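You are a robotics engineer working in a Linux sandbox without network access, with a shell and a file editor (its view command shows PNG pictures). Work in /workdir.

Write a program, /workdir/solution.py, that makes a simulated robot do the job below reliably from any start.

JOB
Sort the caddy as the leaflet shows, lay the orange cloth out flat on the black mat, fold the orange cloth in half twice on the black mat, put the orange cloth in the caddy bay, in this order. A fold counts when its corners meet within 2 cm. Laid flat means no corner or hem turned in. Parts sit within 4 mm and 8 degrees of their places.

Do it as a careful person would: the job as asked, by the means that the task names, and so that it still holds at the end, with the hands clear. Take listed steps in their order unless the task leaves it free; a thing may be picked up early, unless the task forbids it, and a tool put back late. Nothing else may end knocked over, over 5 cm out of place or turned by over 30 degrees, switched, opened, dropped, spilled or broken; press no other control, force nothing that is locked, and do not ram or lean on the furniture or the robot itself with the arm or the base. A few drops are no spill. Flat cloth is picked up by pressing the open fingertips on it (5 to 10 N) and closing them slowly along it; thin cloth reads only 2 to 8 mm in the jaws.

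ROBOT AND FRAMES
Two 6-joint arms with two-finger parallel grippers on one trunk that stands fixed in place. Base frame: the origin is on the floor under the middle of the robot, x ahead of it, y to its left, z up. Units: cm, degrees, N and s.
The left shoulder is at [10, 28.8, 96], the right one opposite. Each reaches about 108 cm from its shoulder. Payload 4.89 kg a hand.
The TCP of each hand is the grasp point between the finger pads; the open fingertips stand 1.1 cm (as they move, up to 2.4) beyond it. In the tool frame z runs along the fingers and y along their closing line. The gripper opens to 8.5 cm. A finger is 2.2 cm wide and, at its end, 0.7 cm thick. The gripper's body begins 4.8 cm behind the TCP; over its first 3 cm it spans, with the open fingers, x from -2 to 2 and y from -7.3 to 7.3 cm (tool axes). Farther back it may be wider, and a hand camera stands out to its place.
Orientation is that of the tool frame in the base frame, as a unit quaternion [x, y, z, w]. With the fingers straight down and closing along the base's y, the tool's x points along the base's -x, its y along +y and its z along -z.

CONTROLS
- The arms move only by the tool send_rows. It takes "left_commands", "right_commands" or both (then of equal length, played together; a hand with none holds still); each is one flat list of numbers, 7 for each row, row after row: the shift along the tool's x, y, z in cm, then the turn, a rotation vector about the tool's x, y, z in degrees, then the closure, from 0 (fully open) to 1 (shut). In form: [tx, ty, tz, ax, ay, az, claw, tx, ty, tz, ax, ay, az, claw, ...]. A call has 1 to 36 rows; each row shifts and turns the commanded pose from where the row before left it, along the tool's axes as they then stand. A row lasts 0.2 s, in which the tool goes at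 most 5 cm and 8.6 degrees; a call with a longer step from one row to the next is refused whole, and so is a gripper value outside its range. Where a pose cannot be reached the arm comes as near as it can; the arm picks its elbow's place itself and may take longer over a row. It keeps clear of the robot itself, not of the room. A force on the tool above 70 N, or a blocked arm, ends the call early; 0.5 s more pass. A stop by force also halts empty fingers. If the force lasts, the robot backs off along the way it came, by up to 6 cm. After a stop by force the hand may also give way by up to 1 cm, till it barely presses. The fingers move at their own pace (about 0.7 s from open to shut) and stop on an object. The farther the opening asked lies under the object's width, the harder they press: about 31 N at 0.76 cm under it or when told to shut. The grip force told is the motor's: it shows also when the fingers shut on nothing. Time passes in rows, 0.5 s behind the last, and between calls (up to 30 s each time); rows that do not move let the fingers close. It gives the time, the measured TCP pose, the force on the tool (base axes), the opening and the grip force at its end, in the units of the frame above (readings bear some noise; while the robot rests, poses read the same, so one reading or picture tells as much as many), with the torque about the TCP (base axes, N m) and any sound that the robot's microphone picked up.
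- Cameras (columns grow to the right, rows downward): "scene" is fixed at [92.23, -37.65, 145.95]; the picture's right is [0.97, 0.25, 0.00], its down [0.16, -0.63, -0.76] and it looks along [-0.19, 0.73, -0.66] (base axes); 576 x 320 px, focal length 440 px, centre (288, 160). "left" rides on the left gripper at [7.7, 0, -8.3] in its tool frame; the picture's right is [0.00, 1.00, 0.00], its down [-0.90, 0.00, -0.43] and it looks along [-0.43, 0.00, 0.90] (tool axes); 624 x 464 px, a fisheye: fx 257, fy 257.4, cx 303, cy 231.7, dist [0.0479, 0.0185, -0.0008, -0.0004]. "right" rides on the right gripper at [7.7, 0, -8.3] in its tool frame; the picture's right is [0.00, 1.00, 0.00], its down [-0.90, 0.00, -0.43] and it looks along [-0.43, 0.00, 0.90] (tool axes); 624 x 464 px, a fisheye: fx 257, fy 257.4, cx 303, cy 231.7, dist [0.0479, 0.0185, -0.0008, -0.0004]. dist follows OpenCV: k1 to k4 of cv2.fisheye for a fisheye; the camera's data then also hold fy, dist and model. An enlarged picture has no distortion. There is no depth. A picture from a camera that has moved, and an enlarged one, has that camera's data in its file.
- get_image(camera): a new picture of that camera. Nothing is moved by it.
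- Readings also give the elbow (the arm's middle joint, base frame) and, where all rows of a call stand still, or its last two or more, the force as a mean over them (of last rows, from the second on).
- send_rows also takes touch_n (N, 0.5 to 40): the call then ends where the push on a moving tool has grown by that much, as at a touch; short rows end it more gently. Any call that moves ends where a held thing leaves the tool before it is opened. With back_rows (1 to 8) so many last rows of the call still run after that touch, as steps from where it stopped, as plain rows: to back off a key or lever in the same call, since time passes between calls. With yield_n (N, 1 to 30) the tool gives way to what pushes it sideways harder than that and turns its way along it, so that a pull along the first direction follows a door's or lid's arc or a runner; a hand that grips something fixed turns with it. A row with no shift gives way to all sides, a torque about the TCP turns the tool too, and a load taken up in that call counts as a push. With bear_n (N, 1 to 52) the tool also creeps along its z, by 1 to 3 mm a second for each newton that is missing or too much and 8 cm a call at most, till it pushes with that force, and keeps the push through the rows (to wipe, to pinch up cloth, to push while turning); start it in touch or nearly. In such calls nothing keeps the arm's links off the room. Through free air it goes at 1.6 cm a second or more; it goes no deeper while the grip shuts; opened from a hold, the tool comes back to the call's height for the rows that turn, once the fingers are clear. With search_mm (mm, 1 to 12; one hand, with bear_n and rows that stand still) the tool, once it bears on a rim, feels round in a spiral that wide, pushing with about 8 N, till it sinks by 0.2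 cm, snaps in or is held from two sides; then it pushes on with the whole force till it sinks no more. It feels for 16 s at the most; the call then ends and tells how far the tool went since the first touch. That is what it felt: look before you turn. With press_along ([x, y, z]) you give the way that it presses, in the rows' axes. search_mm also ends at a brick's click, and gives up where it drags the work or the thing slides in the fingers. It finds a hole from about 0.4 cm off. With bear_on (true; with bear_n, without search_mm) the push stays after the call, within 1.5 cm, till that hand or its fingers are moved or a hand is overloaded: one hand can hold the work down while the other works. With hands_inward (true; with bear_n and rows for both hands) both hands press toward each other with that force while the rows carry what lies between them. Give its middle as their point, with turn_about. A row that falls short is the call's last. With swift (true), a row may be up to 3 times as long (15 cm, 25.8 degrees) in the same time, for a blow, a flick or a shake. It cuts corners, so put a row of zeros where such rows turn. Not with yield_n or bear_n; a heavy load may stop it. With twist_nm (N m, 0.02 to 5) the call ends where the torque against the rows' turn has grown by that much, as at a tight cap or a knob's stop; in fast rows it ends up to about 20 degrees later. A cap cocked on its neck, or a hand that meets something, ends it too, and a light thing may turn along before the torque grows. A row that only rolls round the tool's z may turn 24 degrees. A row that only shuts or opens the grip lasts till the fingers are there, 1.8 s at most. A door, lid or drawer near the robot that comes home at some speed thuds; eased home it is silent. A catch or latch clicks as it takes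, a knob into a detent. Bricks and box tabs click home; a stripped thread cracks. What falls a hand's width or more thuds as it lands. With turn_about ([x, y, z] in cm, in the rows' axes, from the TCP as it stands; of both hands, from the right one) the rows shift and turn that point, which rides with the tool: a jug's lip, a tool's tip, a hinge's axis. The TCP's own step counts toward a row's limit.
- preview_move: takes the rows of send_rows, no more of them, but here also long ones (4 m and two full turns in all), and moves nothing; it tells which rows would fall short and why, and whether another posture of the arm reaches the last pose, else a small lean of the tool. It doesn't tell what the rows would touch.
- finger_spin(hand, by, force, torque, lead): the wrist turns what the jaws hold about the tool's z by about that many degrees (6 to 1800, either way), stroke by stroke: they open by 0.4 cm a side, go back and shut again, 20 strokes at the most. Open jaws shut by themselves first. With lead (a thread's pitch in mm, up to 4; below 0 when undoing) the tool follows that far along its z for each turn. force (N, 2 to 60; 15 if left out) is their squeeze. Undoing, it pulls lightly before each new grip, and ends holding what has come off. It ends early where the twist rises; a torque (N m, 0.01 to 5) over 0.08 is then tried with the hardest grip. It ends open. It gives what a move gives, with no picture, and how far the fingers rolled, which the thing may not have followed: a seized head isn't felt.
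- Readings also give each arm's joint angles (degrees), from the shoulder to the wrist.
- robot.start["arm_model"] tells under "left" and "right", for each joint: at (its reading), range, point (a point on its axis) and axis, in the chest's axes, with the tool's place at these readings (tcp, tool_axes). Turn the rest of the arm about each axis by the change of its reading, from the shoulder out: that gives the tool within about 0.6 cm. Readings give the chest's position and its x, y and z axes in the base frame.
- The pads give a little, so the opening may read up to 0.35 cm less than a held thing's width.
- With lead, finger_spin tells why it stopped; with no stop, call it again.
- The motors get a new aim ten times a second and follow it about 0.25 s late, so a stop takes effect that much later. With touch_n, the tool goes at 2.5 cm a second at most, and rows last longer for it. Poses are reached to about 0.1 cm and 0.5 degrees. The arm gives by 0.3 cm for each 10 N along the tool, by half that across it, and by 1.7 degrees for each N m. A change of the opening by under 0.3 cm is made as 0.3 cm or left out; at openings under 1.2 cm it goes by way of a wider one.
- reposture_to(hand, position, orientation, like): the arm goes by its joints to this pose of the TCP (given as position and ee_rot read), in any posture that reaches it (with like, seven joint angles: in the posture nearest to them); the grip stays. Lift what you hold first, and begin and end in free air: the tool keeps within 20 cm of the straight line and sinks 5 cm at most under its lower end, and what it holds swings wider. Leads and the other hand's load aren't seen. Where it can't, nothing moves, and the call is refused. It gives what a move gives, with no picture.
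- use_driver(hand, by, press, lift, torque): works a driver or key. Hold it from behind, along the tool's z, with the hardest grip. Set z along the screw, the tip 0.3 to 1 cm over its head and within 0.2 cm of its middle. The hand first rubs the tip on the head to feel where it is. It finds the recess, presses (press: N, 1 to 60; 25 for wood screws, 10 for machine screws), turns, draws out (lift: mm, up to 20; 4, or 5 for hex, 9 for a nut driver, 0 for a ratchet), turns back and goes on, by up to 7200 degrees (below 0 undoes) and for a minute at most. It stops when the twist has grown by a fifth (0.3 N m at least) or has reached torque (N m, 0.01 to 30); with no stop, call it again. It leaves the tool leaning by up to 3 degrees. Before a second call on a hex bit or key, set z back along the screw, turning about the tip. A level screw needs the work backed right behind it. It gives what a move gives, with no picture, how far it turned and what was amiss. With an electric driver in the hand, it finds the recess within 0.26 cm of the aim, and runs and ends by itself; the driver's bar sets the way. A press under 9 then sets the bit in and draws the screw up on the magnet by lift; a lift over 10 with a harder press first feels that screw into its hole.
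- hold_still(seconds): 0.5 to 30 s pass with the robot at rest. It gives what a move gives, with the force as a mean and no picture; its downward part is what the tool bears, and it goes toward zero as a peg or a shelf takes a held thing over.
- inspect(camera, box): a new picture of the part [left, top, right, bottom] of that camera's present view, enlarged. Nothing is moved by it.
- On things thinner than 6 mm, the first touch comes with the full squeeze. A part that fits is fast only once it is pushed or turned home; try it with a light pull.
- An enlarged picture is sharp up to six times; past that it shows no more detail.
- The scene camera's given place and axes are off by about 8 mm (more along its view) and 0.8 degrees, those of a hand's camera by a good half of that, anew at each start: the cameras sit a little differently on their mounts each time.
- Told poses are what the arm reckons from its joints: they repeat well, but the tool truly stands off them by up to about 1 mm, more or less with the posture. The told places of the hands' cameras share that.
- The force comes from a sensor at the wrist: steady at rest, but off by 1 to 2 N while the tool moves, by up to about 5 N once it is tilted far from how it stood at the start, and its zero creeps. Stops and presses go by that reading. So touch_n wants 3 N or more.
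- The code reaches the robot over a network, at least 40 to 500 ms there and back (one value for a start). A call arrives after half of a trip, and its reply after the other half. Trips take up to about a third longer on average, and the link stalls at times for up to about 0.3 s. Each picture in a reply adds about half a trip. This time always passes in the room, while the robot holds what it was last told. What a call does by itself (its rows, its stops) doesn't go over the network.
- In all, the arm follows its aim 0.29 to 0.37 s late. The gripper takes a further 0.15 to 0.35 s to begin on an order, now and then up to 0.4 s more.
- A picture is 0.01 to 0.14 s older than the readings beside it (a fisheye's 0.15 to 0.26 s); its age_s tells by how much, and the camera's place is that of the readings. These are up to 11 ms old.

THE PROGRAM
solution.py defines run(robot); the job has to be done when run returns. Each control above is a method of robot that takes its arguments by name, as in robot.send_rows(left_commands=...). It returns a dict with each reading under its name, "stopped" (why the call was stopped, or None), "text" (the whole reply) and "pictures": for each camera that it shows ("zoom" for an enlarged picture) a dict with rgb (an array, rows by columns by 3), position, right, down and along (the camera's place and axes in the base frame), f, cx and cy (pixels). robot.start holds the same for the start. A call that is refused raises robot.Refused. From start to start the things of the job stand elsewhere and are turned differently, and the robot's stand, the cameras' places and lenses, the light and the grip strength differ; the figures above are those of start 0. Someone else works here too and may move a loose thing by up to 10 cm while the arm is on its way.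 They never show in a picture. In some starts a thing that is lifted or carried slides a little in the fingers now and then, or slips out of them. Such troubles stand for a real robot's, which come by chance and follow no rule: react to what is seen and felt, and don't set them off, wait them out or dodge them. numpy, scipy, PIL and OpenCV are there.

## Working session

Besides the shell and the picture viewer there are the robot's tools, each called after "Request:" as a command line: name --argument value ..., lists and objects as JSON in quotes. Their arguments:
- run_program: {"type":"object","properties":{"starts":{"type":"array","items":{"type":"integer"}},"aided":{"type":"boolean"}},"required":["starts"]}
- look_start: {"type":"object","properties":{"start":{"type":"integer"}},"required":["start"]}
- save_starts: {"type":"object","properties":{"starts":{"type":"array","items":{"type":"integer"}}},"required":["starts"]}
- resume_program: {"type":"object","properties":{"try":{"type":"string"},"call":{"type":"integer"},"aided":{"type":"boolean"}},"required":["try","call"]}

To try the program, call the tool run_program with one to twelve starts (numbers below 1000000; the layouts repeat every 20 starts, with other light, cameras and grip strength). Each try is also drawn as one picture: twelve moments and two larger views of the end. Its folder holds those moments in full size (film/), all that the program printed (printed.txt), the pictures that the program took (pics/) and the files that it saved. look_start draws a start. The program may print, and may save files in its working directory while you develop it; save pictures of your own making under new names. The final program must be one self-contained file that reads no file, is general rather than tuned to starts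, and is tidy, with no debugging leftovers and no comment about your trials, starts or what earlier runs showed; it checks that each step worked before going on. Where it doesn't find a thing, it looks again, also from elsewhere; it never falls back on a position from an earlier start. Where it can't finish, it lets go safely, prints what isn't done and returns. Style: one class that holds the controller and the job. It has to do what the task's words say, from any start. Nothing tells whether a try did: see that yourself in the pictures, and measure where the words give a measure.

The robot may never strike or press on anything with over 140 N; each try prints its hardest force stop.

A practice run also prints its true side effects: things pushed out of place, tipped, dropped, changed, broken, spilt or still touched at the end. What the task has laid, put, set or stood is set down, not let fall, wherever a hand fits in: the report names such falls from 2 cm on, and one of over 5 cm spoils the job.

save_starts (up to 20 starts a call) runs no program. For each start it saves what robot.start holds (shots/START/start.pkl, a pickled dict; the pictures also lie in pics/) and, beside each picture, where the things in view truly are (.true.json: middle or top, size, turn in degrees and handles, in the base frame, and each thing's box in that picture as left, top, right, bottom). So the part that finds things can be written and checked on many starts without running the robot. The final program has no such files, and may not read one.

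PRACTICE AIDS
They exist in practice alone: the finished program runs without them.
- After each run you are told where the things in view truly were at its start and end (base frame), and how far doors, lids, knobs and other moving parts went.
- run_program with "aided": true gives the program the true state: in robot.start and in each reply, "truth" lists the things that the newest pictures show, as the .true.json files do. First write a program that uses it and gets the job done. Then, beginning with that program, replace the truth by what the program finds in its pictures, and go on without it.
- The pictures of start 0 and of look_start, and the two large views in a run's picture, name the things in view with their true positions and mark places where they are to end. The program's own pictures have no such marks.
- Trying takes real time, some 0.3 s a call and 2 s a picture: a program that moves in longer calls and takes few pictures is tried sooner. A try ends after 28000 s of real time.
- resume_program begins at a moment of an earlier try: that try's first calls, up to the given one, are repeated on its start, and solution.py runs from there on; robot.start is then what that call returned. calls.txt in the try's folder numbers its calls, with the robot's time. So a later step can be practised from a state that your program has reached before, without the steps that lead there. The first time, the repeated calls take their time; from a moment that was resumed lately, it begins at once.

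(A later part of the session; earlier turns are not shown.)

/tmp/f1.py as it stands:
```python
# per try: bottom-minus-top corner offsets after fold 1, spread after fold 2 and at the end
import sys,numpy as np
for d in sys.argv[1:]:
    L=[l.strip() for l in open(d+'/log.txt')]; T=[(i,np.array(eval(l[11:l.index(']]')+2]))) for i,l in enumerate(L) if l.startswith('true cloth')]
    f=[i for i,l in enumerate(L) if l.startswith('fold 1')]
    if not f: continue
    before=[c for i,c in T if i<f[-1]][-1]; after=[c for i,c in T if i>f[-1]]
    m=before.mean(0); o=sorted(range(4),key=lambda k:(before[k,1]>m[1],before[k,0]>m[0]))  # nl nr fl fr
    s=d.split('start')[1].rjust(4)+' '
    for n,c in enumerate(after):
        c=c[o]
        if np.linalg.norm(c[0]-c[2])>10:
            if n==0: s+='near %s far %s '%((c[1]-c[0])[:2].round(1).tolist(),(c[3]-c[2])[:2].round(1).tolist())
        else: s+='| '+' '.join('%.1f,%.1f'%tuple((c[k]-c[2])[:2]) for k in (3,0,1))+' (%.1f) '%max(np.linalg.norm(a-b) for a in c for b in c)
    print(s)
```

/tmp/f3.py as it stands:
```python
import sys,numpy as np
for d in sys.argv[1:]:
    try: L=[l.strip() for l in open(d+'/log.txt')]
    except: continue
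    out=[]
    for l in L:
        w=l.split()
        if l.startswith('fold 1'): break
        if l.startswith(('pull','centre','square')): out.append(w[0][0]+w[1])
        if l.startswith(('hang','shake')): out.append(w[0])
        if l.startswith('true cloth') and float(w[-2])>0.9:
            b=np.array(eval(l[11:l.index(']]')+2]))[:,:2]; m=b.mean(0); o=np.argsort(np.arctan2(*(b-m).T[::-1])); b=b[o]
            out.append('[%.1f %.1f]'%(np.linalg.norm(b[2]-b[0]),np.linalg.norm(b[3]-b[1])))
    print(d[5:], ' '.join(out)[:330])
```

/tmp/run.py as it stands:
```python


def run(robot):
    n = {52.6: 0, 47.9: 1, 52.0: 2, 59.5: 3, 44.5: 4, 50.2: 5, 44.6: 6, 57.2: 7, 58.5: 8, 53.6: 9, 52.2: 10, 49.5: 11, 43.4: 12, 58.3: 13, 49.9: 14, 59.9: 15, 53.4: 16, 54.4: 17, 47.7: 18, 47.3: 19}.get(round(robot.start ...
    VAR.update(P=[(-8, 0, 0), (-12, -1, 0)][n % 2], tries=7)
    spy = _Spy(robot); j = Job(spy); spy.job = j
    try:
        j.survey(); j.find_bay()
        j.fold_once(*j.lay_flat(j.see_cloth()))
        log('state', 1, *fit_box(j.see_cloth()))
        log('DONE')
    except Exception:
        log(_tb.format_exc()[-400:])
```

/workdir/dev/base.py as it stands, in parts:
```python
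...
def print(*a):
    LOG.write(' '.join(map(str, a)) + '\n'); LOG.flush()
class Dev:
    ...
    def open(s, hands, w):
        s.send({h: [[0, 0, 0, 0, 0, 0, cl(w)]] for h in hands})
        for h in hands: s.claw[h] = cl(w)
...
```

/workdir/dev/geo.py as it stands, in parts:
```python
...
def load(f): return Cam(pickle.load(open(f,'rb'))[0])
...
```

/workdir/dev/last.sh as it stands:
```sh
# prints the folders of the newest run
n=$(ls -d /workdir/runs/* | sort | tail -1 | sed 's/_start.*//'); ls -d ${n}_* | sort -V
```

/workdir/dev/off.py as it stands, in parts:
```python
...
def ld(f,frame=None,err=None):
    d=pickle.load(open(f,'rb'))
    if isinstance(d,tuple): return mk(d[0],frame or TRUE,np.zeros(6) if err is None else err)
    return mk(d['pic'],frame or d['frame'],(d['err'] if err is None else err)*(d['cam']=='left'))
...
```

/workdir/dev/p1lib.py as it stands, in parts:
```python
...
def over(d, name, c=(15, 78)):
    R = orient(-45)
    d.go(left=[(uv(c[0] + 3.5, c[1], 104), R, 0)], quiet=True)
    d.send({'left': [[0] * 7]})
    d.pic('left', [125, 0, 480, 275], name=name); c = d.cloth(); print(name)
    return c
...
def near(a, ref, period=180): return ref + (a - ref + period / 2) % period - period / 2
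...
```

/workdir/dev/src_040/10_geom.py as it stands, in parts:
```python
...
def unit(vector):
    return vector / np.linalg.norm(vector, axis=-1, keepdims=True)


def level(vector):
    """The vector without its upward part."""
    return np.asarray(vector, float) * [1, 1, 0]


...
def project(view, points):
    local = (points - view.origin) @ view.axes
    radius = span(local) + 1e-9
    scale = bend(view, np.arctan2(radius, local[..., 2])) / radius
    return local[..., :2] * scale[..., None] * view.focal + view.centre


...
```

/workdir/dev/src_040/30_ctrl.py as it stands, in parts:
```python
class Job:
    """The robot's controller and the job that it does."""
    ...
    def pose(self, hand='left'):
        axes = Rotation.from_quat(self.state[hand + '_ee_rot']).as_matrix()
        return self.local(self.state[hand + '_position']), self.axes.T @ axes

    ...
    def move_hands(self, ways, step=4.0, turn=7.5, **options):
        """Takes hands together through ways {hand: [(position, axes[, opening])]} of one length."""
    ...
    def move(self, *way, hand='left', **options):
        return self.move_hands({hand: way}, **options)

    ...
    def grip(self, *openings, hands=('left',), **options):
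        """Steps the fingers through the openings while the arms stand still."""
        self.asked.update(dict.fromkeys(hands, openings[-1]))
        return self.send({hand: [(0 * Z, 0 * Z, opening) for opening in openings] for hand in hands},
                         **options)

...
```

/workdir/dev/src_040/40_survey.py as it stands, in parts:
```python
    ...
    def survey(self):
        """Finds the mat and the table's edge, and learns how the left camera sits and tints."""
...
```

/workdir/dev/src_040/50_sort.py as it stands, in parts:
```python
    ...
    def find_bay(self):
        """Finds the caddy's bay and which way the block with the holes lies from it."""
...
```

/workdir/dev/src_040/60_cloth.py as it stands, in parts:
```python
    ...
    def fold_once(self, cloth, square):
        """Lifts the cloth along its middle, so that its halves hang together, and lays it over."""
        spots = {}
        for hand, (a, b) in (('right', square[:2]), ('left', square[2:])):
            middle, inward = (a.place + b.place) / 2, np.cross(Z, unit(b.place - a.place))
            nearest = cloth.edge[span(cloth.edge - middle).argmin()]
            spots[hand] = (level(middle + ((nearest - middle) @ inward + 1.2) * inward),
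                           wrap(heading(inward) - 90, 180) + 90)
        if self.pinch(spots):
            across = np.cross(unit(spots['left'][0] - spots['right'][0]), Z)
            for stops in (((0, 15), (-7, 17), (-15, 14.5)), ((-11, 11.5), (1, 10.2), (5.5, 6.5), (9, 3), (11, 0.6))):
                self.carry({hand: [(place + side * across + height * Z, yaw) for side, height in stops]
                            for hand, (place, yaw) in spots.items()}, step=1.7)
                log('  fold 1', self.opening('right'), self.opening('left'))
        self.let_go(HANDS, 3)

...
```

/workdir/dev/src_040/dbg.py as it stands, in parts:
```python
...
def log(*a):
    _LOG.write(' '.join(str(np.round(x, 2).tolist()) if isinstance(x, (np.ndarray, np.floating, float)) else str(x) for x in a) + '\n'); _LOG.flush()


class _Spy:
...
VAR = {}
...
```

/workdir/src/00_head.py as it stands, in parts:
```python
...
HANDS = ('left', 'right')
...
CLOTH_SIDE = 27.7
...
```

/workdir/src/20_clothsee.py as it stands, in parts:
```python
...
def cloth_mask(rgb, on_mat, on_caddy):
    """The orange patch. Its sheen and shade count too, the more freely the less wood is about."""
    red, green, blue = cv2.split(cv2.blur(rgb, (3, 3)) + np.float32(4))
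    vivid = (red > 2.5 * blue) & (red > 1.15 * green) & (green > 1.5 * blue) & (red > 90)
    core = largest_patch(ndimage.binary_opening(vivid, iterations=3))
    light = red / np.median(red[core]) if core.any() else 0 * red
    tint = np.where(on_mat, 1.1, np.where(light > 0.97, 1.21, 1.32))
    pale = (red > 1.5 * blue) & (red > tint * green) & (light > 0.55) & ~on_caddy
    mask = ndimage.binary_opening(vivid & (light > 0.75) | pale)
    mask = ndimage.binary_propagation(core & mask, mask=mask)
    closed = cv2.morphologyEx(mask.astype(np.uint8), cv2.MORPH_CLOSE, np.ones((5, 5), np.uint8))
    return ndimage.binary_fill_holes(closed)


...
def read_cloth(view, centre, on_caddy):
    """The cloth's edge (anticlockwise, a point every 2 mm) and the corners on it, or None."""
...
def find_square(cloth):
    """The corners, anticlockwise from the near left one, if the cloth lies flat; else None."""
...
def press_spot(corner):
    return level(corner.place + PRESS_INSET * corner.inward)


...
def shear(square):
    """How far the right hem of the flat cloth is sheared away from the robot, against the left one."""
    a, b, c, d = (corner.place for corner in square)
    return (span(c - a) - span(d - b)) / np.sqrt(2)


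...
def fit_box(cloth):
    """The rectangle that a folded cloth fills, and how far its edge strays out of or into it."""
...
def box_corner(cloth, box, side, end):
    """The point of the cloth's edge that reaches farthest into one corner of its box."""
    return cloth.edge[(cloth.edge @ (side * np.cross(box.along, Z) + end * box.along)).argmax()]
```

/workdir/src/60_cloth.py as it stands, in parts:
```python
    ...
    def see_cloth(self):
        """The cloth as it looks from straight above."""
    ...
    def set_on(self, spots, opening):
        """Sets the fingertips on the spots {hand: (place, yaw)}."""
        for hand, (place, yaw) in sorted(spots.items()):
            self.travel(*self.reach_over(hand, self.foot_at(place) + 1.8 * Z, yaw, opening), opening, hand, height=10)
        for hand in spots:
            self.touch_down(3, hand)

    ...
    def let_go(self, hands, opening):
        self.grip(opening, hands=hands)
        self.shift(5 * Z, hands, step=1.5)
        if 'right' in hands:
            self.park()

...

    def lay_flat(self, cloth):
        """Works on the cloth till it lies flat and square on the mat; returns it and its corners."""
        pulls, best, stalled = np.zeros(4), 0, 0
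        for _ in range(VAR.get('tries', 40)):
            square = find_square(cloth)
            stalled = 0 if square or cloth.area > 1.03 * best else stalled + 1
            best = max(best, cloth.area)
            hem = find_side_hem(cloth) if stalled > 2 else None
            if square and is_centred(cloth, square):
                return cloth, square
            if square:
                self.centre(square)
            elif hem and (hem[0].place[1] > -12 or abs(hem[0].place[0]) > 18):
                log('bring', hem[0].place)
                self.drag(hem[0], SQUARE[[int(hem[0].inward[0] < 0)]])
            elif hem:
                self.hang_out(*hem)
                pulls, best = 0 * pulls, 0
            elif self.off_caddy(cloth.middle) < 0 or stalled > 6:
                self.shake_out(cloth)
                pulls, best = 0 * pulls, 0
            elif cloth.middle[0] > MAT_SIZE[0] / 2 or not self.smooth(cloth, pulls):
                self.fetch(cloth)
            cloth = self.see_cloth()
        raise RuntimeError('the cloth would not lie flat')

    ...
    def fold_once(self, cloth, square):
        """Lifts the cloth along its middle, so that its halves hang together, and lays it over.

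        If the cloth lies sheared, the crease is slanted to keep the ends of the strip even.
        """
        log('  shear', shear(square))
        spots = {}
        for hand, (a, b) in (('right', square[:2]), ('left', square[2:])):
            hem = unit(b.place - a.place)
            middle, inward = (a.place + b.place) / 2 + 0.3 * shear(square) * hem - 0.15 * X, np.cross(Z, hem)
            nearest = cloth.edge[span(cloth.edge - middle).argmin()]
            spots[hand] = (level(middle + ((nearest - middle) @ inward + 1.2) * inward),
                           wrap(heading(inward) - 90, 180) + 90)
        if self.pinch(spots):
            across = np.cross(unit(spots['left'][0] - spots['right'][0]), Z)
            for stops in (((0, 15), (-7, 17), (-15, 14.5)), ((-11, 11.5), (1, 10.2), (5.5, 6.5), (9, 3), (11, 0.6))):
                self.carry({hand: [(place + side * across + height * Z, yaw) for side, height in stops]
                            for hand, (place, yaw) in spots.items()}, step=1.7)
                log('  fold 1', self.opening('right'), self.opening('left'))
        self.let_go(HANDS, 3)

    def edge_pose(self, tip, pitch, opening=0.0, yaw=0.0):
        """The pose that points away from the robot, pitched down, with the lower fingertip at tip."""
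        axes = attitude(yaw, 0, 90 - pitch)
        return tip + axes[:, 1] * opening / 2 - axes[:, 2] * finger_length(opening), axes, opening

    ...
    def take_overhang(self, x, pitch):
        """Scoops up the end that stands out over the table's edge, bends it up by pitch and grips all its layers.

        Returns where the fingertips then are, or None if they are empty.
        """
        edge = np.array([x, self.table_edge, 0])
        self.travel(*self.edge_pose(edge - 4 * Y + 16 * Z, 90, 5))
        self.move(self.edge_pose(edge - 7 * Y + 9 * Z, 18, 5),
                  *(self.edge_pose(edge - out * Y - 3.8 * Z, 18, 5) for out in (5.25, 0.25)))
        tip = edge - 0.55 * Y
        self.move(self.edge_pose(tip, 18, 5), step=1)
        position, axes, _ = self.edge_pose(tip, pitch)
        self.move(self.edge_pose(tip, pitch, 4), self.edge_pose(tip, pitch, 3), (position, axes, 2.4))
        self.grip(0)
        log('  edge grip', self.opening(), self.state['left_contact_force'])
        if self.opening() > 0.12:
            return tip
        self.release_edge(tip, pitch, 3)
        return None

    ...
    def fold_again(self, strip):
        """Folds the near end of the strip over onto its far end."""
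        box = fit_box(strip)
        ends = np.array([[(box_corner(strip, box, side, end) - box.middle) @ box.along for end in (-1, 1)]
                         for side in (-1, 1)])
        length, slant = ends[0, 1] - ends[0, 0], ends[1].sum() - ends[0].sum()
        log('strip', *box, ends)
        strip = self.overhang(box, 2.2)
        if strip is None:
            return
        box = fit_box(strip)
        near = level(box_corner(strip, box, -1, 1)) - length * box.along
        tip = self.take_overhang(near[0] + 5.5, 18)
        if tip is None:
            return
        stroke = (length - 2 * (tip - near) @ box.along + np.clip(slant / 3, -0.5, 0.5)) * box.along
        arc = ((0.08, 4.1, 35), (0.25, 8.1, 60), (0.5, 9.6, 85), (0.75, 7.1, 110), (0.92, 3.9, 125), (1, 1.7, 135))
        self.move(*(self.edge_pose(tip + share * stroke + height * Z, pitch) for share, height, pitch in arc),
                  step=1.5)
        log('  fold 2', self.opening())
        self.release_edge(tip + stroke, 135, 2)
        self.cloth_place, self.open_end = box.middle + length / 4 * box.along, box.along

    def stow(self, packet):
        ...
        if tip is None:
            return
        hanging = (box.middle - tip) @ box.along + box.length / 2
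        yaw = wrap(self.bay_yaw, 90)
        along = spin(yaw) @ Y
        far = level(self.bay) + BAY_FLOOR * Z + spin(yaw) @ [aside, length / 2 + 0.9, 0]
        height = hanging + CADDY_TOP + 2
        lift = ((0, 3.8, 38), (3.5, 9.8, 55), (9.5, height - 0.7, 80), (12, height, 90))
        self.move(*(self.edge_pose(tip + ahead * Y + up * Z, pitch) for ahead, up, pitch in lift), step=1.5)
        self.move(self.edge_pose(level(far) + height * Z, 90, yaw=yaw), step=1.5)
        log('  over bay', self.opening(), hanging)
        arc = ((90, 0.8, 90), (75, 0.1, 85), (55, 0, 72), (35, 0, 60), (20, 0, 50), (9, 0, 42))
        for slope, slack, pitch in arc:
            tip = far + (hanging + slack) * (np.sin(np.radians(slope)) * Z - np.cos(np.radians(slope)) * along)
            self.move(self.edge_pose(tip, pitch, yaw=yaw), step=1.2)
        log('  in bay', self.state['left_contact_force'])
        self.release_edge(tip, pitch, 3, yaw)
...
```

View /workdir/v/m.png

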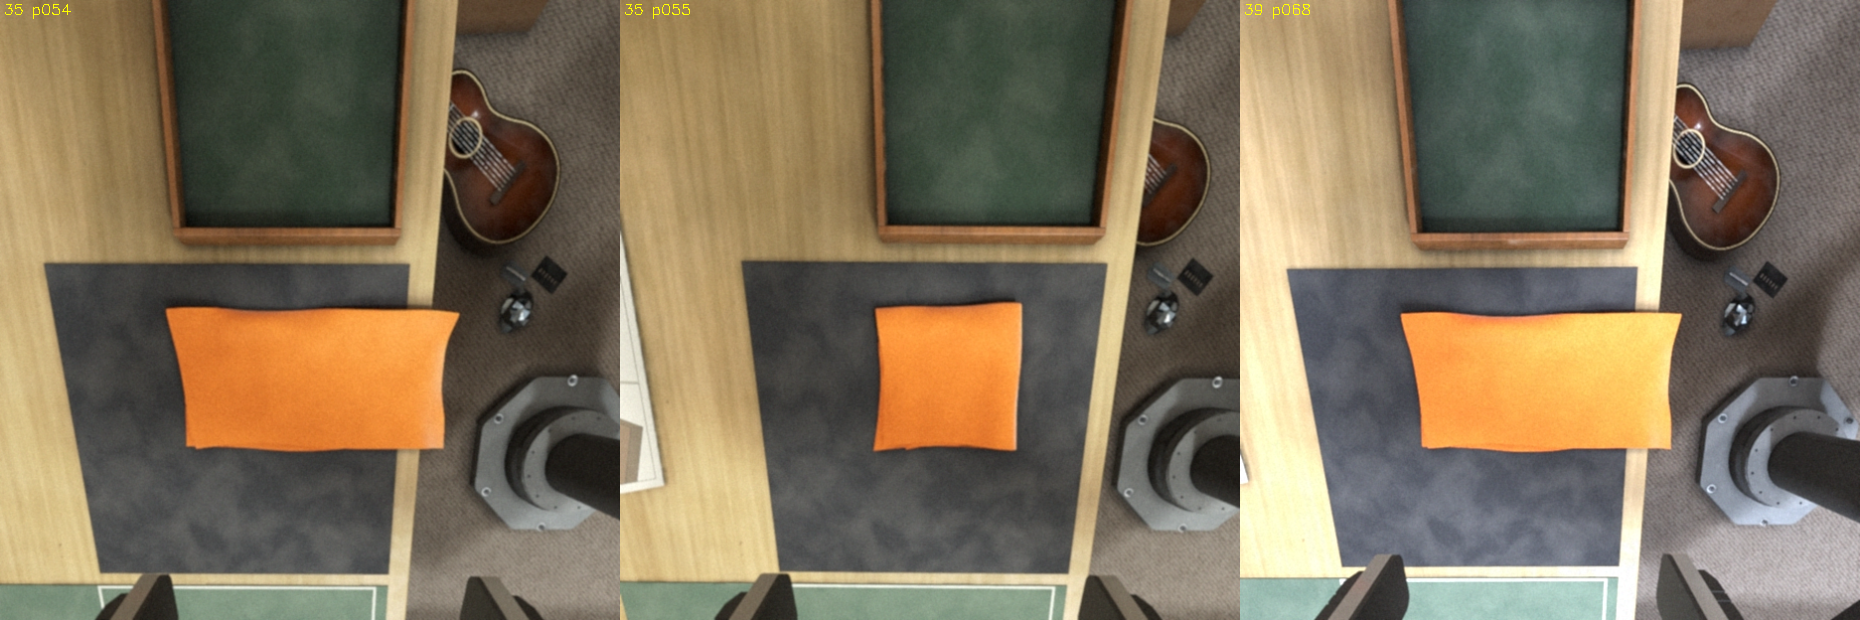

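```bash
cd /workdir; python3 - <<'E'
p='src/60_cloth.py'; s=open(p).read()
s=s.replace('''        """Lifts the cloth along its middle, so that its halves hang together, and lays it over.

        If the cloth lies sheared, the crease is slanted to keep the ends of the strip even.
        """
''','''        """Lifts the cloth along its middle, so that its halves hang together, and lays it over."""
''')
s=s.replace('''            hem = unit(b.place - a.place)
            middle, inward = (a.place + b.place) / 2 + 0.3 * shear(square) * hem - 0.15 * X, np.cross(Z, hem)
''','''            middle, inward = (a.place + b.place) / 2, np.cross(Z, unit(b.place - a.place))
''')
s=s.replace('''    def lay_flat(self, cloth):''','''    def stretch(self, near, far, by):
        """Presses on two opposite corners and draws them apart."""
        corners = {'right': near, 'left': far}
        log('stretch', near.place, by)
        self.set_on({hand: (press_spot(corner), 90) for hand, corner in corners.items()}, 0)
        self.grip(0, 0, 0, hands=HANDS, bear_n=4)
        self.move_hands({hand: [(self.pose(hand)[0] - by / 2 * corner.inward, self.pose(hand)[1])]
                         for hand, corner in corners.items()}, step=0.2, bear_n=4)
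        log('  forces', self.state['left_contact_force'], self.state['right_contact_force'])
        self.let_go(HANDS, 0)

    def lay_flat(self, cloth):''')
s=s.replace('''        tip = edge - 0.55 * Y
        self.move(self.edge_pose(tip, 18, 5), step=1)
        position, axes, _ = self.edge_pose(tip, pitch)
        self.move(self.edge_pose(tip, pitch, 4), self.edge_pose(tip, pitch, 3), (position, axes, 2.4))
''','''        lip, tip = edge - 0.55 * Y + 0.3 * Z, edge - 0.4 * Y + VAR.get('up', 1.1) * Z
        self.move(self.edge_pose(lip, 18, 5), step=1)
        position, axes, _ = self.edge_pose(tip, pitch)
        self.move(self.edge_pose(lip, pitch, 4), self.edge_pose(lip, pitch, 3), (position, axes, 2.4))
''')
s=s.replace('''        ends = np.array([[(box_corner(strip, box, side, end) - box.middle) @ box.along for end in (-1, 1)]
                         for side in (-1, 1)])
        length, slant = ends[0, 1] - ends[0, 0], ends[1].sum() - ends[0].sum()
        log('strip', *box, ends)
''','''        length = (box_corner(strip, box, -1, 1) - box_corner(strip, box, -1, -1)) @ box.along
        log('strip', *box, length)
''')
s=s.replace("(length - 2 * (tip - near) @ box.along + np.clip(slant / 3, -0.5, 0.5)) * box.along","(length - 2 * (tip - near) @ box.along) * box.along")
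s=s.replace("self.edge_pose(tip + share * stroke + height * Z, pitch)","self.edge_pose(level(tip) + share * stroke + height * Z, pitch)")
s=s.replace("self.edge_pose(tip + ahead * Y + up * Z, pitch)","self.edge_pose(level(tip) + ahead * Y + up * Z, pitch)")
open(p,'w').write(s)
E
cat > /tmp/run3.py <<'E'


def run(robot):
    n = %s.get(round(robot.start['left_position'][0], 1), 0)
    VAR.update(tries=9)
    spy = _Spy(robot); j = Job(spy); spy.job = j
    try:
        j.survey(); j.find_bay()
        cloth, square = j.lay_flat(j.see_cloth())
        for k, by in [[(1, 0.6), (0, 1.5), (1, 1.5)], [(1, 1.2), (0, 2.2), (1, 2.2)]][n %% 2]:
            log('  shear', shear(square))
            j.stretch(square[k], square[k + 2], by)
            cloth = j.see_cloth(); square = find_square(cloth)
        cloth, square = j.lay_flat(cloth)
        j.fold_once(cloth, square)
        j.fold_again(j.see_cloth())
        log('state', 2, *fit_box(j.see_cloth()))
        log('DONE')
    except Exception:
        log(_tb.format_exc()[-400:])
E
python3 /tmp/mkv.py /tmp/run3.py; sh mk.sh /tmp/run.py; sed -i "s/'centre','square'/'centre','square','stretch'/; s/out.append(w\[0\]\[0\]+w\[1\])/out.append(w[0][0]+(w[1] if w[0]!='stretch' else ('0' if '-' in w[1] else '1')+':'+w[-1]))/" /tmp/f3.py
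```

```text
20
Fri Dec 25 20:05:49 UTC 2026
```

Request:
run_program --starts '[0,1,2,3]' --aided true

```text
start 0: the program ran to its end; ended at 171 s after 88 calls; force stops 0; side effects: none; picture: runs/045_start0/film.png
truly, at the start (base frame, cm): blue guitar polish bottle middle [83.8, 27.0, 79.1], turned -45.0 degrees; yellow fretboard oil bottle middle [88.5, 22.3, 78.6], turned -45.0 degrees; green string cleaner bottle middle [77.4, 25.3, 78.1], turned -45.0 degrees; white nut lubricant bottle middle [86.8, 15.9, 77.6], turned -45.0 degrees; red wax pot middle [75.7, 18.9, 76.5], turned -45.0 degrees; purple coarse fret eraser middle [80.4, 14.2, 76.7], turned -45.0 degrees; pink fine fret eraser middle [82.1, 20.6, 76.7], turned -45.0 degrees; orange cloth middle [96.6, 35.7, 75.6], its own corners [[96.6, 45.8, 74.1], [87.1, 35.0, 74.1], [99.2, 26.5, 74.1], [108.1, 36.4, 74.2]], 32% lying open; black mat top [66.5, 44.6, 74.2], turned -45.0 degrees; caddy bay top [82.1, 20.6, 74.7], turned -45.0 degrees
truly, at the end (base frame, cm): blue guitar polish bottle middle [83.8, 27.0, 79.1], turned -45.0 degrees; yellow fretboard oil bottle middle [88.5, 22.3, 78.6], turned -45.0 degrees; green string cleaner bottle middle [77.4, 25.3, 78.1], turned -45.0 degrees; white nut lubricant bottle middle [86.8, 15.9, 77.6], turned -45.0 degrees; red wax pot middle [75.7, 18.9, 76.5], turned -45.0 degrees; purple coarse fret eraser middle [80.4, 14.2, 76.7], turned -45.0 degrees; pink fine fret eraser middle [82.1, 20.6, 76.7], turned -45.0 degrees; orange cloth middle [65.6, 44.1, 74.3], its own corners [[45.3, 43.2, 74.3], [65.7, 24.3, 74.3], [84.9, 44.9, 74.3], [64.4, 63.5, 74.3]], 100% lying open; black mat top [66.5, 44.6, 74.2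], turned -45.0 degrees; caddy bay top [82.1, 20.6, 74.7], turned -45.0 degrees; leaflet middle [108.0, 51.2, 87.3], turned -44.0 degrees; care kit caddy middle [86.3, 16.4, 75.3], turned -45.0 degrees

start 1: the program ran to its end; ended at 169 s after 88 calls; force stops 0; side effects: none; picture: runs/045_start1/film.png
truly, at the start (base frame, cm): blue guitar polish bottle middle [83.8, 27.0, 79.1], turned -45.0 degrees; yellow fretboard oil bottle middle [88.5, 22.3, 78.6], turned -45.0 degrees; green string cleaner bottle middle [77.4, 25.2, 78.1], turned -45.0 degrees; white nut lubricant bottle middle [86.8, 15.9, 77.6], turned -45.0 degrees; red wax pot middle [75.7, 18.9, 76.5], turned -45.0 degrees; purple coarse fret eraser middle [80.4, 14.2, 76.7], turned -45.0 degrees; pink fine fret eraser middle [82.1, 20.6, 76.7], turned -45.0 degrees; orange cloth middle [96.6, 35.7, 75.6], its own corners [[96.6, 45.8, 74.1], [87.1, 35.0, 74.1], [99.2, 26.5, 74.1], [108.1, 36.4, 74.2]], 32% lying open; black mat top [66.5, 44.6, 74.2], turned -45.0 degrees; caddy bay top [82.1, 20.6, 74.7], turned -45.0 degrees; blue t-shirt middle [32.9, 81.8, 77.1], its own corners (two of the hem, then the upper outer ends) [[25.4, 80.7, 74.4], [29.5, 80.1, 74.4], [39.2, 78.3, 74.3], [22.3, 84.5, 74.3]], the middle of its top edge [43.8, 88.8, 75.6], 18% lying open
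truly, at the end (base frame, cm): blue guitar polish bottle middle [83.8, 27.0, 79.1], turned -45.0 degrees; yellow fretboard oil bottle middle [88.5, 22.3, 78.6], turned -45.0 degrees; green string cleaner bottle middle [77.4, 25.2, 78.1], turned -45.0 degrees; white nut lubricant bottle middle [86.8, 15.9, 77.6], turned -45.0 degrees; red wax pot middle [75.7, 18.9, 76.5], turned -45.0 degrees; purple coarse fret eraser middle [80.4, 14.2, 76.7], turned -45.0 degrees; pink fine fret eraser middle [82.1, 20.6, 76.7], turned -45.0 degrees; orange cloth middle [65.6, 44.1, 74.3], its own corners [[45.6, 43.3, 74.9], [65.8, 24.1, 74.3], [84.9, 44.9, 74.3], [64.4, 63.6, 74.3]], 100% lying open; black mat top [66.5, 44.6, 74.2], turned -45.0 degrees; caddy bay top [82.1, 20.6, 74.7], turned -45.0 degrees; leaflet middle [102.5, 57.9, 87.3], turned -44.0 degrees; care kit caddy middle [86.3, 16.3, 75.3], turned -45.0 degrees

start 2: the program ran to its end; ended at 227 s after 105 calls; force stops 0; side effects: none; picture: runs/045_start2/film.png
truly, at the start (base frame, cm): blue guitar polish bottle middle [83.8, 27.0, 79.1], turned -45.0 degrees; yellow fretboard oil bottle middle [88.5, 22.3, 78.6], turned -45.0 degrees; green string cleaner bottle middle [77.4, 25.2, 78.1], turned -45.0 degrees; white nut lubricant bottle middle [86.8, 15.9, 77.6], turned -45.0 degrees; red wax pot middle [75.7, 18.9, 76.5], turned -45.0 degrees; purple coarse fret eraser middle [80.4, 14.2, 76.7], turned -45.0 degrees; pink fine fret eraser middle [82.1, 20.6, 76.7], turned -45.0 degrees; orange cloth middle [96.6, 35.7, 75.6], its own corners [[96.6, 45.8, 74.1], [87.1, 35.0, 74.1], [99.2, 26.5, 74.1], [108.1, 36.4, 74.2]], 32% lying open; black mat top [66.5,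 44.6, 74.2], turned -45.0 degrees; caddy bay top [82.1, 20.6, 74.7], turned -45.0 degrees; blue t-shirt middle [32.9, 81.8, 77.1], its own corners (two of the hem, then the upper outer ends) [[25.4, 80.7, 74.4], [29.5, 80.1, 74.4], [39.2, 78.3, 74.3], [22.3, 84.5, 74.3]], the middle of its top edge [43.8, 88.8, 75.6], 18% lying open; care kit caddy middle [86.3, 16.3, 75.3], turned -45.0 degrees
truly, at the end (base frame, cm): blue guitar polish bottle middle [83.8, 27.0, 79.1], turned -45.0 degrees; yellow fretboard oil bottle middle [88.5, 22.3, 78.6], turned -45.0 degrees; green string cleaner bottle middle [77.4, 25.2, 78.1], turned -45.0 degrees; white nut lubricant bottle middle [86.8, 15.9, 77.6], turned -45.0 degrees; red wax pot middle [75.7, 18.9, 76.5], turned -45.0 degrees; purple coarse fret eraser middle [80.4, 14.2, 76.7], turned -45.0 degrees; pink fine fret eraser middle [82.1, 20.6, 76.7], turned -45.0 degrees; orange cloth middle [70.6, 49.2, 74.3], its own corners [[51.0, 51.8, 74.3], [67.5, 29.9, 74.3], [90.1, 46.6, 74.3], [72.4, 68.2, 74.1]], 100% lying open; black mat top [66.5, 44.6, 74.2], turned -45.0 degrees; caddy bay top [82.1, 20.6, 74.7], turned -45.0 degrees; leaflet middle [103.1, 61.1, 87.3], turned -43.0 degrees

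start 3: the program ran to its end; ended at 177 s after 88 calls; force stops 0; side effects: none; picture: runs/045_start3/film.png
truly, at the start (base frame, cm): blue guitar polish bottle middle [83.8, 27.0, 79.1], turned -45.0 degrees; yellow fretboard oil bottle middle [88.5, 22.3, 78.6], turned -45.0 degrees; green string cleaner bottle middle [77.4, 25.2, 78.1], turned -45.0 degrees; white nut lubricant bottle middle [86.8, 15.9, 77.6], turned -45.0 degrees; red wax pot middle [75.7, 18.9, 76.5], turned -45.0 degrees; purple coarse fret eraser middle [80.4, 14.2, 76.7], turned -45.0 degrees; pink fine fret eraser middle [82.1, 20.6, 76.7], turned -45.0 degrees; orange cloth middle [96.6, 35.7, 75.6], its own corners [[96.6, 45.8, 74.1], [87.1, 35.0, 74.1], [99.2, 26.5, 74.1], [108.1, 36.4, 74.2]], 32% lying open; black mat top [66.5, 44.6, 74.2], turned -45.0 degrees; caddy bay top [82.1, 20.6, 74.7], turned -45.0 degrees; care kit caddy middle [86.3, 16.3, 75.3], turned -45.0 degrees
truly, at the end (base frame, cm): blue guitar polish bottle middle [83.8, 27.0, 79.1], turned -45.0 degrees; yellow fretboard oil bottle middle [88.5, 22.3, 78.6], turned -45.0 degrees; green string cleaner bottle middle [77.4, 25.2, 78.1], turned -45.0 degrees; white nut lubricant bottle middle [86.8, 15.9, 77.6], turned -45.0 degrees; red wax pot middle [75.7, 18.9, 76.5], turned -45.0 degrees; purple coarse fret eraser middle [80.4, 14.2, 76.7], turned -45.0 degrees; pink fine fret eraser middle [82.1, 20.6, 76.7], turned -45.0 degrees; orange cloth middle [65.5, 43.9, 74.3], its own corners [[45.2, 42.8, 74.3], [65.8, 24.0, 74.3], [84.8, 44.9, 74.3], [64.1, 63.4, 74.3]], 100% lying open; black mat top [66.5, 44.6, 74.2], turned -45.0 degrees; caddy bay top [82.1, 20.6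, 74.7], turned -45.0 degrees; leaflet middle [110.2, 52.1, 87.3], turned -44.0 degrees; care kit caddy middle [86.3, 16.3, 75.3], turned -45.0 degrees
```

```bash
cd /workdir; D=$(sh dev/last.sh); python3 /tmp/f1.py $D; python3 /tmp/f3.py $D; for d in $D; do grep -hE "shear|forces|edge grip|Error" $d/log.txt | tr '\n' ' '; echo; done
```

```text
dir/runs/045_start0 p1 p3 [39.5 38.7] c1 [39.5 38.9] s1:0.6 [39.7 39.2] s0:1.5
dir/runs/045_start1 p1 p3 [39.5 38.9] c1 [39.3 39.0] s1:1.2 [39.3 39.6] s0:2.2
dir/runs/045_start2 p2 p0 p1 p3 [34.6 38.2] p1 [34.2 38.6] p3 [37.1 38.7] p2 [39.4 38.6]
dir/runs/045_start3 p1 p3 [39.9 38.8] c1 [39.9 38.8] s1:1.2 [39.7 39.4] s0:2.2
  shear 0.21   forces [0.2, -0.4, 4.5] [0.6, 0.6, 3.5]   shear 0.04     raise RuntimeError('an arm did not reach its place') RuntimeError: an arm did not reach its place 
  shear 0.24   forces [0.8, -1.7, 4.5] [0.2, 1.0, 2.5]   shear -0.28     raise RuntimeError('an arm did not reach its place') RuntimeError: an arm did not reach its place 
    raise RuntimeError('the cloth would not lie flat') RuntimeError: the cloth would not lie flat 
  shear 0.42   forces [-0.2, -2.2, 4.8] [0.0, 2.3, 4.5]   shear -0.07     raise RuntimeError('an arm did not reach its place') RuntimeError: an arm did not reach its place 
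```

```bash
cd /workdir; tail -22 runs/045_start0/log.txt | cut -c1-700; grep -E "true cloth|area" runs/045_start[013]/log.txt | cut -c1-170 | grep -E " 1.0"
```

```text
left_grip_force: 24.9
left_joint angles: [-12.1, 50.1, 0.0, 71.7, 121.8, 90.2, 33.0]
left_elbow: [37.99, 48.2, 123.2]
right_position: [46.5, 24.5, 88.66]
right_ee_rot: [-0.326, 0.944, 0.02, 0.049]
right_contact_force: [0.0, -0.3, 0.3]
right_wrist_torque: [0.05, -0.01, 0.0]
right_opening: 0.0
right_grip_force: 22.9
right_joint angles: [49.0, 42.0, 0.0, 71.9, 120.0, 90.8, 10.9]
right_elbow: [24.1, -20.09, 127.59]
right hand out of reach, approached as far as the arm can: row 1 (row 1: the arm would meet the other arm; short by 1.9 cm and 1.0 degrees)
right joints allow a turn about the tool's z of: [160.0, -180.0]
chest position: [-0.0, -0.01, 95.99]
chest axes: [[1.0, 0.0, 0.0], [0.0, 1.0, 0.0], [0.0, 0.0, 1.0]]
solution.py", line 934, in set_on
    self.travel(*self.reach_over(hand, self.foot_at(place) + 1.8 * Z, yaw, opening), opening, hand, height=10)
    ~~~~~~~~~~~^^^^^^^^^^^^^^^^^^^^^^^^^^^^^^^^^^^^^^^^^^^^^^^^^^^^^^^^^^^^^^^^^^^^^^^^^^^^^^^^^^^^^^^^^^^^^^^
  File "solution.py", line 576, in travel
    raise RuntimeError('an arm did not reach its place')
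RuntimeError: an arm did not reach its place

runs/045_start0/log.txt:     true cloth [[-20.2, -10.4, 0.2], [6.9, -14.7, 0.2], [12.0, 12.5, 0.2], [-15.4, 16.9, 0.2]] 1.0 0.7
runs/045_start0/log.txt:     cloth area 1.0 [-3.73, 1.51, 0.15] corners [7.2, -14.8]:0.3 [12.0, 12.6]:0.3 [-15.5, 17.0]:0.4 [-20.0, -10.4]:0.3 t 121.7 wall 9489
runs/045_start0/log.txt:     true cloth [[-14.1, -15.9, 0.2], [13.6, -14.9, 0.2], [12.6, 13.2, 0.2], [-14.8, 11.7, 0.2]] 1.0 0.6
runs/045_start0/log.txt:     cloth area 1.0 [-0.3, -1.02, 0.15] corners [-14.0, -16.1]:0.3 [13.8, -14.9]:0.4 [12.6, 13.3]:0.4 [-14.9, 11.9]:0.4 t 135.6 wall 9520
runs/045_start0/log.txt:     true cloth [[-14.1, -16.0, 0.2], [13.7, -14.9, 0.2], [12.8, 13.2, 0.2], [-14.9, 11.9, 0.2]] 1.0 0.6
runs/045_start0/log.txt:     cloth area 1.01 [-0.32, -1.04, 0.15] corners [-14.0, -16.1]:0.4 [13.9, -15.1]:0.4 [12.6, 13.2]:0.4 [-15.0, 12.0]:0.4 t 162.2 wall 9591
runs/045_start1/log.txt:     true cloth [[-20.1, -10.4, 1.0], [7.1, -15.0, 0.3], [12.3, 12.2, 0.3], [-15.1, 16.9, 0.3]] 1.0 0.8
runs/045_start1/log.txt:     cloth area 1.01 [-3.65, 1.34, 0.15] corners [7.3, -15.1]:0.3 [12.3, 12.4]:0.3 [-15.3, 17.0]:0.3 [-20.2, -10.5]:0.4 t 119.7 wall 9486
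runs/045_start1/log.txt:     true cloth [[-14.0, -15.7, 1.0], [13.7, -14.9, 0.3], [12.7, 13.2, 0.3], [-14.7, 11.8, 0.3]] 1.0 0.8
runs/045_start1/log.txt:     cloth area 1.01 [-0.3, -0.97, 0.15] corners [13.9, -15.0]:0.3 [12.7, 13.5]:0.4 [-15.0, 12.0]:0.4 [-14.1, -16.0]:0.4 t 133.7 wall 9519
runs/045_start1/log.txt:     true cloth [[-13.9, -15.7, 0.9], [14.0, -15.1, 0.3], [12.8, 13.1, 0.3], [-14.9, 11.9, 0.3]] 1.0 0.7
runs/045_start1/log.txt:     cloth area 1.02 [-0.3, -1.01, 0.15] corners [-14.0, -16.1]:0.3 [14.1, -15.2]:0.4 [12.7, 13.3]:0.4 [-15.2, 12.1]:0.3 t 160.5 wall 9594
runs/045_start3/log.txt:     cloth area 0.76 [3.92, -6.88, 0.15] corners [18.2, 1.7]:0.3 [-7.8, 5.2]:0.4 [-10.8, -18.8]:1.3 t 110.7 wall 9454
runs/045_start3/log.txt:     true cloth [[-20.6, -10.5, 0.4], [6.9, -14.3, 0.4], [11.7, 13.0, 0.4], [-15.7, 17.2, 0.4]] 1.0 0.7
runs/045_start3/log.txt:     cloth area 1.01 [-3.96, 1.85, 0.15] corners [7.1, -14.5]:0.3 [11.9, 13.1]:0.3 [-15.8, 17.6]:0.4 [-20.3, -10.2]:0.3 t 125.9 wall 9499
runs/045_start3/log.txt:     true cloth [[-14.3, -16.3, 0.4], [13.6, -14.8, 0.4], [12.5, 13.3, 0.4], [-14.9, 11.6, 0.4]] 1.0 0.7
runs/045_start3/log.txt:     cloth area 1.02 [-0.38, -1.07, 0.15] corners [13.9, -15.0]:0.4 [12.5, 13.5]:0.4 [-15.2, 11.8]:0.4 [-14.3, -16.3]:0.3 t 140.4 wall 9530
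runs/045_start3/log.txt:     true cloth [[-13.9, -16.4, 0.4], [13.9, -15.1, 0.4], [12.6, 13.1, 0.4], [-15.2, 11.5, 0.4]] 1.0 0.6
runs/045_start3/log.txt:     cloth area 1.02 [-0.21, -1.23, 0.15] corners [-13.9, -16.5]:0.3 [14.3, -15.3]:0.4 [12.7, 13.3]:0.4 [-15.3, 11.8]:0.4 t 168.4 wall 9611
```

View /workdir/runs/045_start0/film.png

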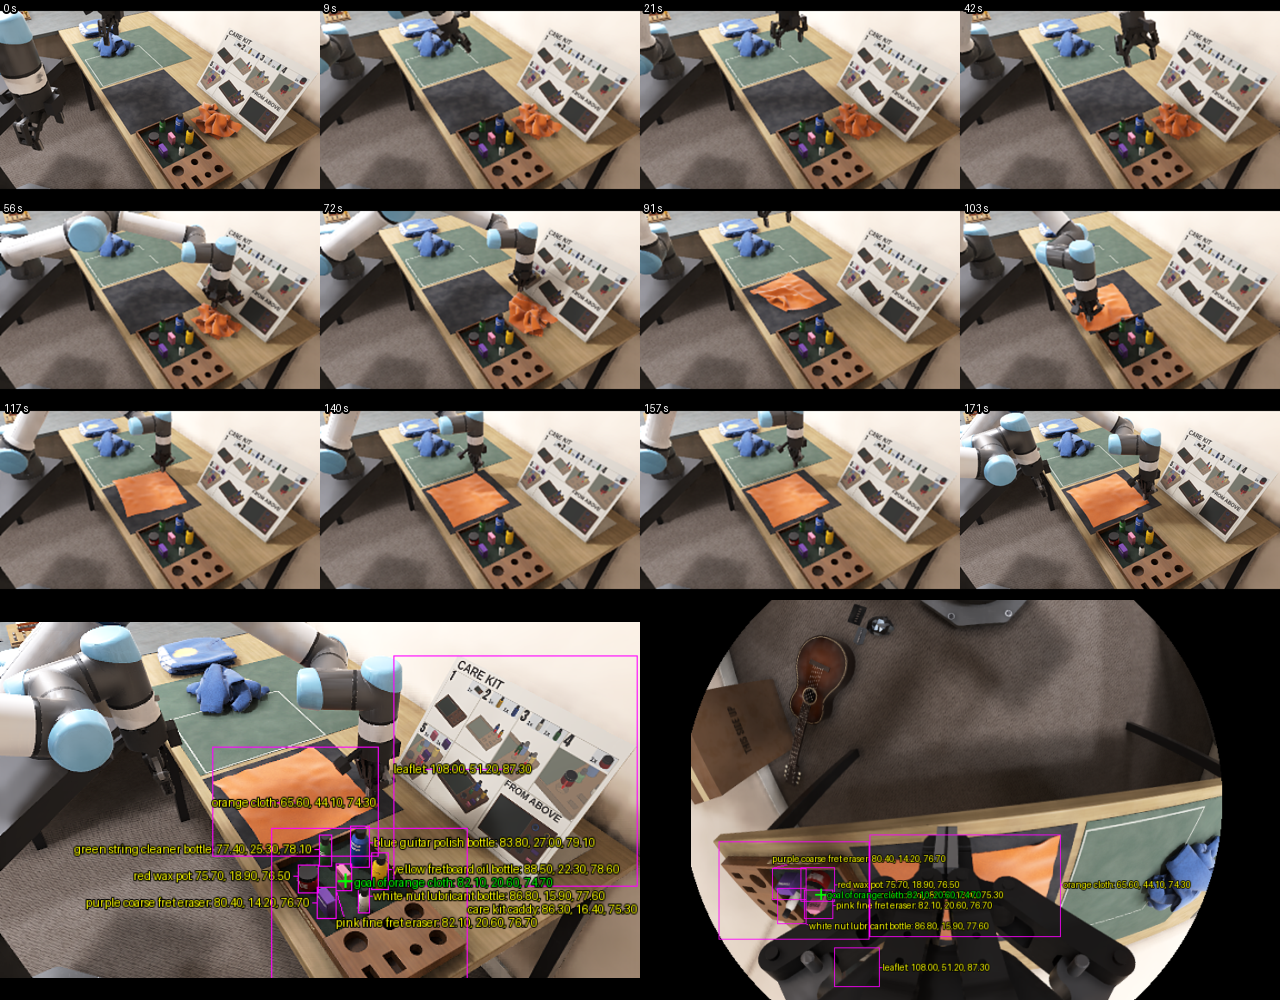

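```bash
cd /workdir; cat dev/off.py | head -40; cat > /tmp/c1.py <<'E'
exec(open('/workdir/dev/off.py').read())
f='runs/043_start39/p068.pkl'; D=pickle.load(open(f,'rb')); v=ld(f); print(D['gains'])
g=D['gains']; raw=v.rgb.copy(); v2=v._replace(rgb=np.clip(v.rgb*g,0,255).astype(np.uint8))
for name,p in dict(far=(5,4),mid=(5,-8),n1=(5,-15),n2=(10,-18.5),n3=(5,-19),n4=(5,-21),n5=(0,-19),wood=(14,-19),wood2=(-6,-19),wood3=(5,20),wood4=(25,10),rim=(18.3,-8),floor=(5,-25)).items():
    u=project(v,np.array([[*p,0.2]]))[0].round().astype(int); 
    a=raw[u[1]-2:u[1]+3,u[0]-2:u[0]+3].mean((0,1)); b=v2.rgb[u[1]-2:u[1]+3,u[0]-2:u[0]+3].mean((0,1))+4
    print(name,a.round(),b.round(),'r/g %.2f r/b %.2f g/b %.2f'%(b[0]/b[1],b[0]/b[2],b[1]/b[2]))
E
python3 /tmp/c1.py; cat src/40_survey.py
```

```text
import pickle,time,glob,os,sys
W='/workdir/'
src=''.join(open(f).read() for f in sorted(glob.glob(W+'src/[0-9]*.py')))
exec(compile(src,'src','exec'))
TRUE=(np.array([66.5,44.6,74.2]),spin(-45))
def mk(p,frame=TRUE,err=np.zeros(6)):
    j=Job.__new__(Job); j.origin,j.axes=frame; return j.to_view(p,err)
def ld(f,frame=None,err=None):
    d=pickle.load(open(f,'rb'))
    if isinstance(d,tuple): return mk(d[0],frame or TRUE,np.zeros(6) if err is None else err)
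    return mk(d['pic'],frame or d['frame'],(d['err'] if err is None else err)*(d['cam']=='left'))
def sheet(ims,cols,out=W+'v/m.png'):
    H=max(a.shape[0] for a in ims); Wd=max(a.shape[1] for a in ims)
    ims=[np.pad(a,((0,H-a.shape[0]),(0,Wd-a.shape[1]),(0,0))) for a in ims]
    while len(ims)%cols: ims.append(ims[0]*0)
    cv2.imwrite(out,np.vstack([np.hstack(ims[i:i+cols]) for i in range(0,len(ims),cols)])[:,:,::-1])
np.set_printoptions(precision=2,suppress=True,linewidth=200)
_rc=read_cloth
def read_cloth(v,c): return _rc(v,c,lambda p:(outside(p,np.array([34,-6,0]),0,(32,20))<1))
def draw(v,centre,c,s=7,R=24,txt='',T=None):
    rgb=plan(v,centre,R,s)[0][::-1].copy()
    P=lambda p:(int(round((p[0]-centre[0]+R)*s)),int(round((R-p[1]+centre[1])*s)))
    if c is not None:
        cv2.polylines(rgb,[np.array([P(p) for p in c.edge])],True,(0,255,255),1)
        for k in c.corners:
            cv2.circle(rgb,P(k.place),3,(0,0,255),-1); cv2.putText(rgb,'%.1f'%k.flaw,P(k.place-k.inward*1.5-1.5*X),0,.4,(255,255,0))
        txt+=' A%.2f'%(c.area/CLOTH_SIDE**2)
    for t in (T.get('things',[]) if isinstance(T,dict) else T or []):
        if t['name']=='orange cloth':
            txt+=' T%.2f'%t['lies_open']
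            for q in t['own_corners']: cv2.circle(rgb,P((np.array(q)-TRUE[0])@TRUE[1]),5,(0,255,0),1)
    cv2.putText(rgb,txt,(3,13),0,.42,(255,255,255),2);cv2.putText(rgb,txt,(3,13),0,.42,(0,0,0)); return rgb
[1.06 1.02 0.93]
far [254. 159.  72.] [259. 166.  70.] r/g 1.56 r/b 3.68 g/b 2.35
mid [254. 186.  86.] [259. 194.  83.] r/g 1.34 r/b 3.11 g/b 2.33
n1 [254. 197.  94.] [259. 205.  91.] r/g 1.27 r/b 2.86 g/b 2.26
n2 [254. 222. 117.] [259. 230. 112.] r/g 1.13 r/b 2.31 g/b 2.05
n3 [254. 208. 104.] [259. 216. 100.] r/g 1.20 r/b 2.58 g/b 2.16
n4 [255. 228. 145.] [259. 237. 138.] r/g 1.09 r/b 1.88 g/b 1.71
n5 [252. 191.  90.] [259. 199.  87.] r/g 1.30 r/b 2.96 g/b 2.28
wood [254. 255. 217.] [259. 259. 206.] r/g 1.00 r/b 1.26 g/b 1.26
wood2 [236. 211. 175.] [253. 219. 166.] r/g 1.16 r/b 1.52 g/b 1.32
wood3 [254. 238. 187.] [259. 247. 177.] r/g 1.05 r/b 1.46 g/b 1.39
wood4 [183. 157. 115.] [197. 164. 111.] r/g 1.20 r/b 1.77 g/b 1.48
rim [147. 104.  71.] [158. 110.  70.] r/g 1.44 r/b 2.27 g/b 1.58
floor [95. 84. 77.] [104.  90.  75.] r/g 1.16 r/b 1.37 g/b 1.19

    # ------------------------------------------------------------ survey

    def set_frame(self, middle, yaw):
        self.origin = self.origin + self.axes @ middle
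        self.axes = self.axes @ spin(yaw)

    def spot_mat(self):
        """Sets a rough frame from whichever camera shows the mat; its size tells its height."""
        square = (np.mean(MAT_SIZE),) * 2
        for camera in ('scene', 'left', 'right'):
            view = self.to_view(self.robot.get_image(camera=camera)['pictures'][camera])
            middle, yaw, score = max(
                (match_outline(view, np.array([60, 0, height]), square, 70, 1, range(0, 90, 9), is_black, 0.05)
                 for height in range(58, 92, 4)), key=lambda fit: fit[2])
            if score > 0.5:
                ahead = heading(middle) - 90
                return self.set_frame(middle, ahead + wrap(yaw - ahead, 90))
        raise RuntimeError('the black mat was not found')

    def survey(self):
        """Finds the mat and the table's edge, and learns how the left camera sits and tints."""
        self.park()
        self.spot_mat()
        view = self.look_down(0 * Z, 40, 27, yaw=-80)
        middle, yaw, score = max(
            (match_outline(view, height * Z, MAT_SIZE, 9, 3, (-8, -4, 0, 4, 8), floor=0.05)
             for height in range(-7, 8)), key=lambda fit: fit[2])
        if score < 0.4:
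            raise RuntimeError('the black mat was not found')
        self.set_frame(middle, yaw)
        views = []
        for yaw in (-85, 0, 90, 180):
            self.travel(27 * Z, attitude(yaw), FULL_OPENING)
            self.grip(FULL_OPENING)
            views.append(self.look(0 * Z, 20))
        views.append(self.look_down(-8 * Y, 25, 28, yaw=90))
        views.append(self.look_down(8 * X, 40, 32))
        self.mount_error, middle, yaw = fit_mat(views)
        views = [remount(view, self.mount_error) for view in views]
        views = [view._replace(origin=(view.origin - middle) @ spin(yaw), axes=spin(-yaw) @ view.axes)
                 for view in views]
        self.set_frame(middle, yaw)
        tint = np.median([plan(view, 0 * Z, 12, 2)[0].mean((0, 1)) for view in views], axis=0)
        self.gains = tint.mean() / tint
        line = np.outer(np.linspace(-12, 12, 25), X) - (MAT_SIZE[1] / 2 + 6.5) * Y - 0.2 * Z
        found, clear = trace_edge(views[-2], line, np.tile(Y, (25, 1)), 6)
        if clear.sum() < 10:
            raise RuntimeError("the table's edge was not found")
        self.table_edge = np.median(found[clear, 1])
```

```bash
cd /workdir; cat > /tmp/c2.py <<'E'
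exec(open('/workdir/dev/off.py').read())
import re
from multiprocessing import Pool
def job(f):
    D=pickle.load(open(f,'rb')); v=ld(f); g=D.get('gains',np.ones(3)); v=v._replace(rgb=np.clip(v.rgb*g,0,255).astype(np.uint8))
    ce=level(v.origin)+.15*Z; c=read_cloth(v,ce)
    T=D['truth']; T=[t for t in (T.get('things',[]) if isinstance(T,dict) else T or []) if t['name']=='orange cloth']
    return f,(c.area/CLOTH_SIDE**2 if c else 0),(T[0]['lies_open'] if T else -1),(find_square(c) is not None if c else False)
fs=[]
for d in sys.argv[2:]:
    n=0
    for l in open(d+'/log.txt'):
        m=re.search(r'pic (p\d+)',l)
        if m: last=m.group(1)
        if 'cloth area' in l and n<16: fs.append(d+'/'+last+'.pkl'); n+=1
R=Pool(4).map(job,fs); pickle.dump(R,open(sys.argv[1],'wb')); print(len(R))
E
time python3 /tmp/c2.py /tmp/old.pkl runs/039_start* runs/043_start* runs/045_start*
python3 - <<'E'
p='/workdir/src/20_clothsee.py'; s=open(p).read()
s=s.replace('''    vivid = (red > 2.5 * blue) & (red > 1.15 * green) & (green > 1.5 * blue) & (red > 90)
''','''    glare = (red > 248) & (green > 1.65 * blue)
    vivid = (red > 2.5 * blue) & (red > 1.15 * green) & (green > 1.5 * blue) & (red > 90) | glare
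''')
open(p,'w').write(s)
E
python3 /tmp/c2.py /tmp/new.pkl runs/039_start* runs/043_start* runs/045_start*; python3 - <<'E'
import pickle
A=pickle.load(open('/tmp/old.pkl','rb')); B=pickle.load(open('/tmp/new.pkl','rb'))
for a,b in zip(A,B):
    if abs(a[1]-b[1])>0.004 or a[3]!=b[3] or abs(b[1]-b[2])>0.045: print(a[0],'%.3f %.3f true %.2f'%(a[1],b[1],a[2]),a[3],b[3])
E
```

```text
291
291
runs/039_start24/p048.pkl 0.744 0.744 true 0.79 False False
runs/043_start39/p064.pkl 0.976 0.981 true 1.00 False False
runs/043_start39/p068.pkl 0.454 0.503 true 0.53 False False
runs/043_start39/p069.pkl 0.456 0.499 true 0.53 False False
real	0m37.276s
user	1m7.957s
sys	0m4.617s
```

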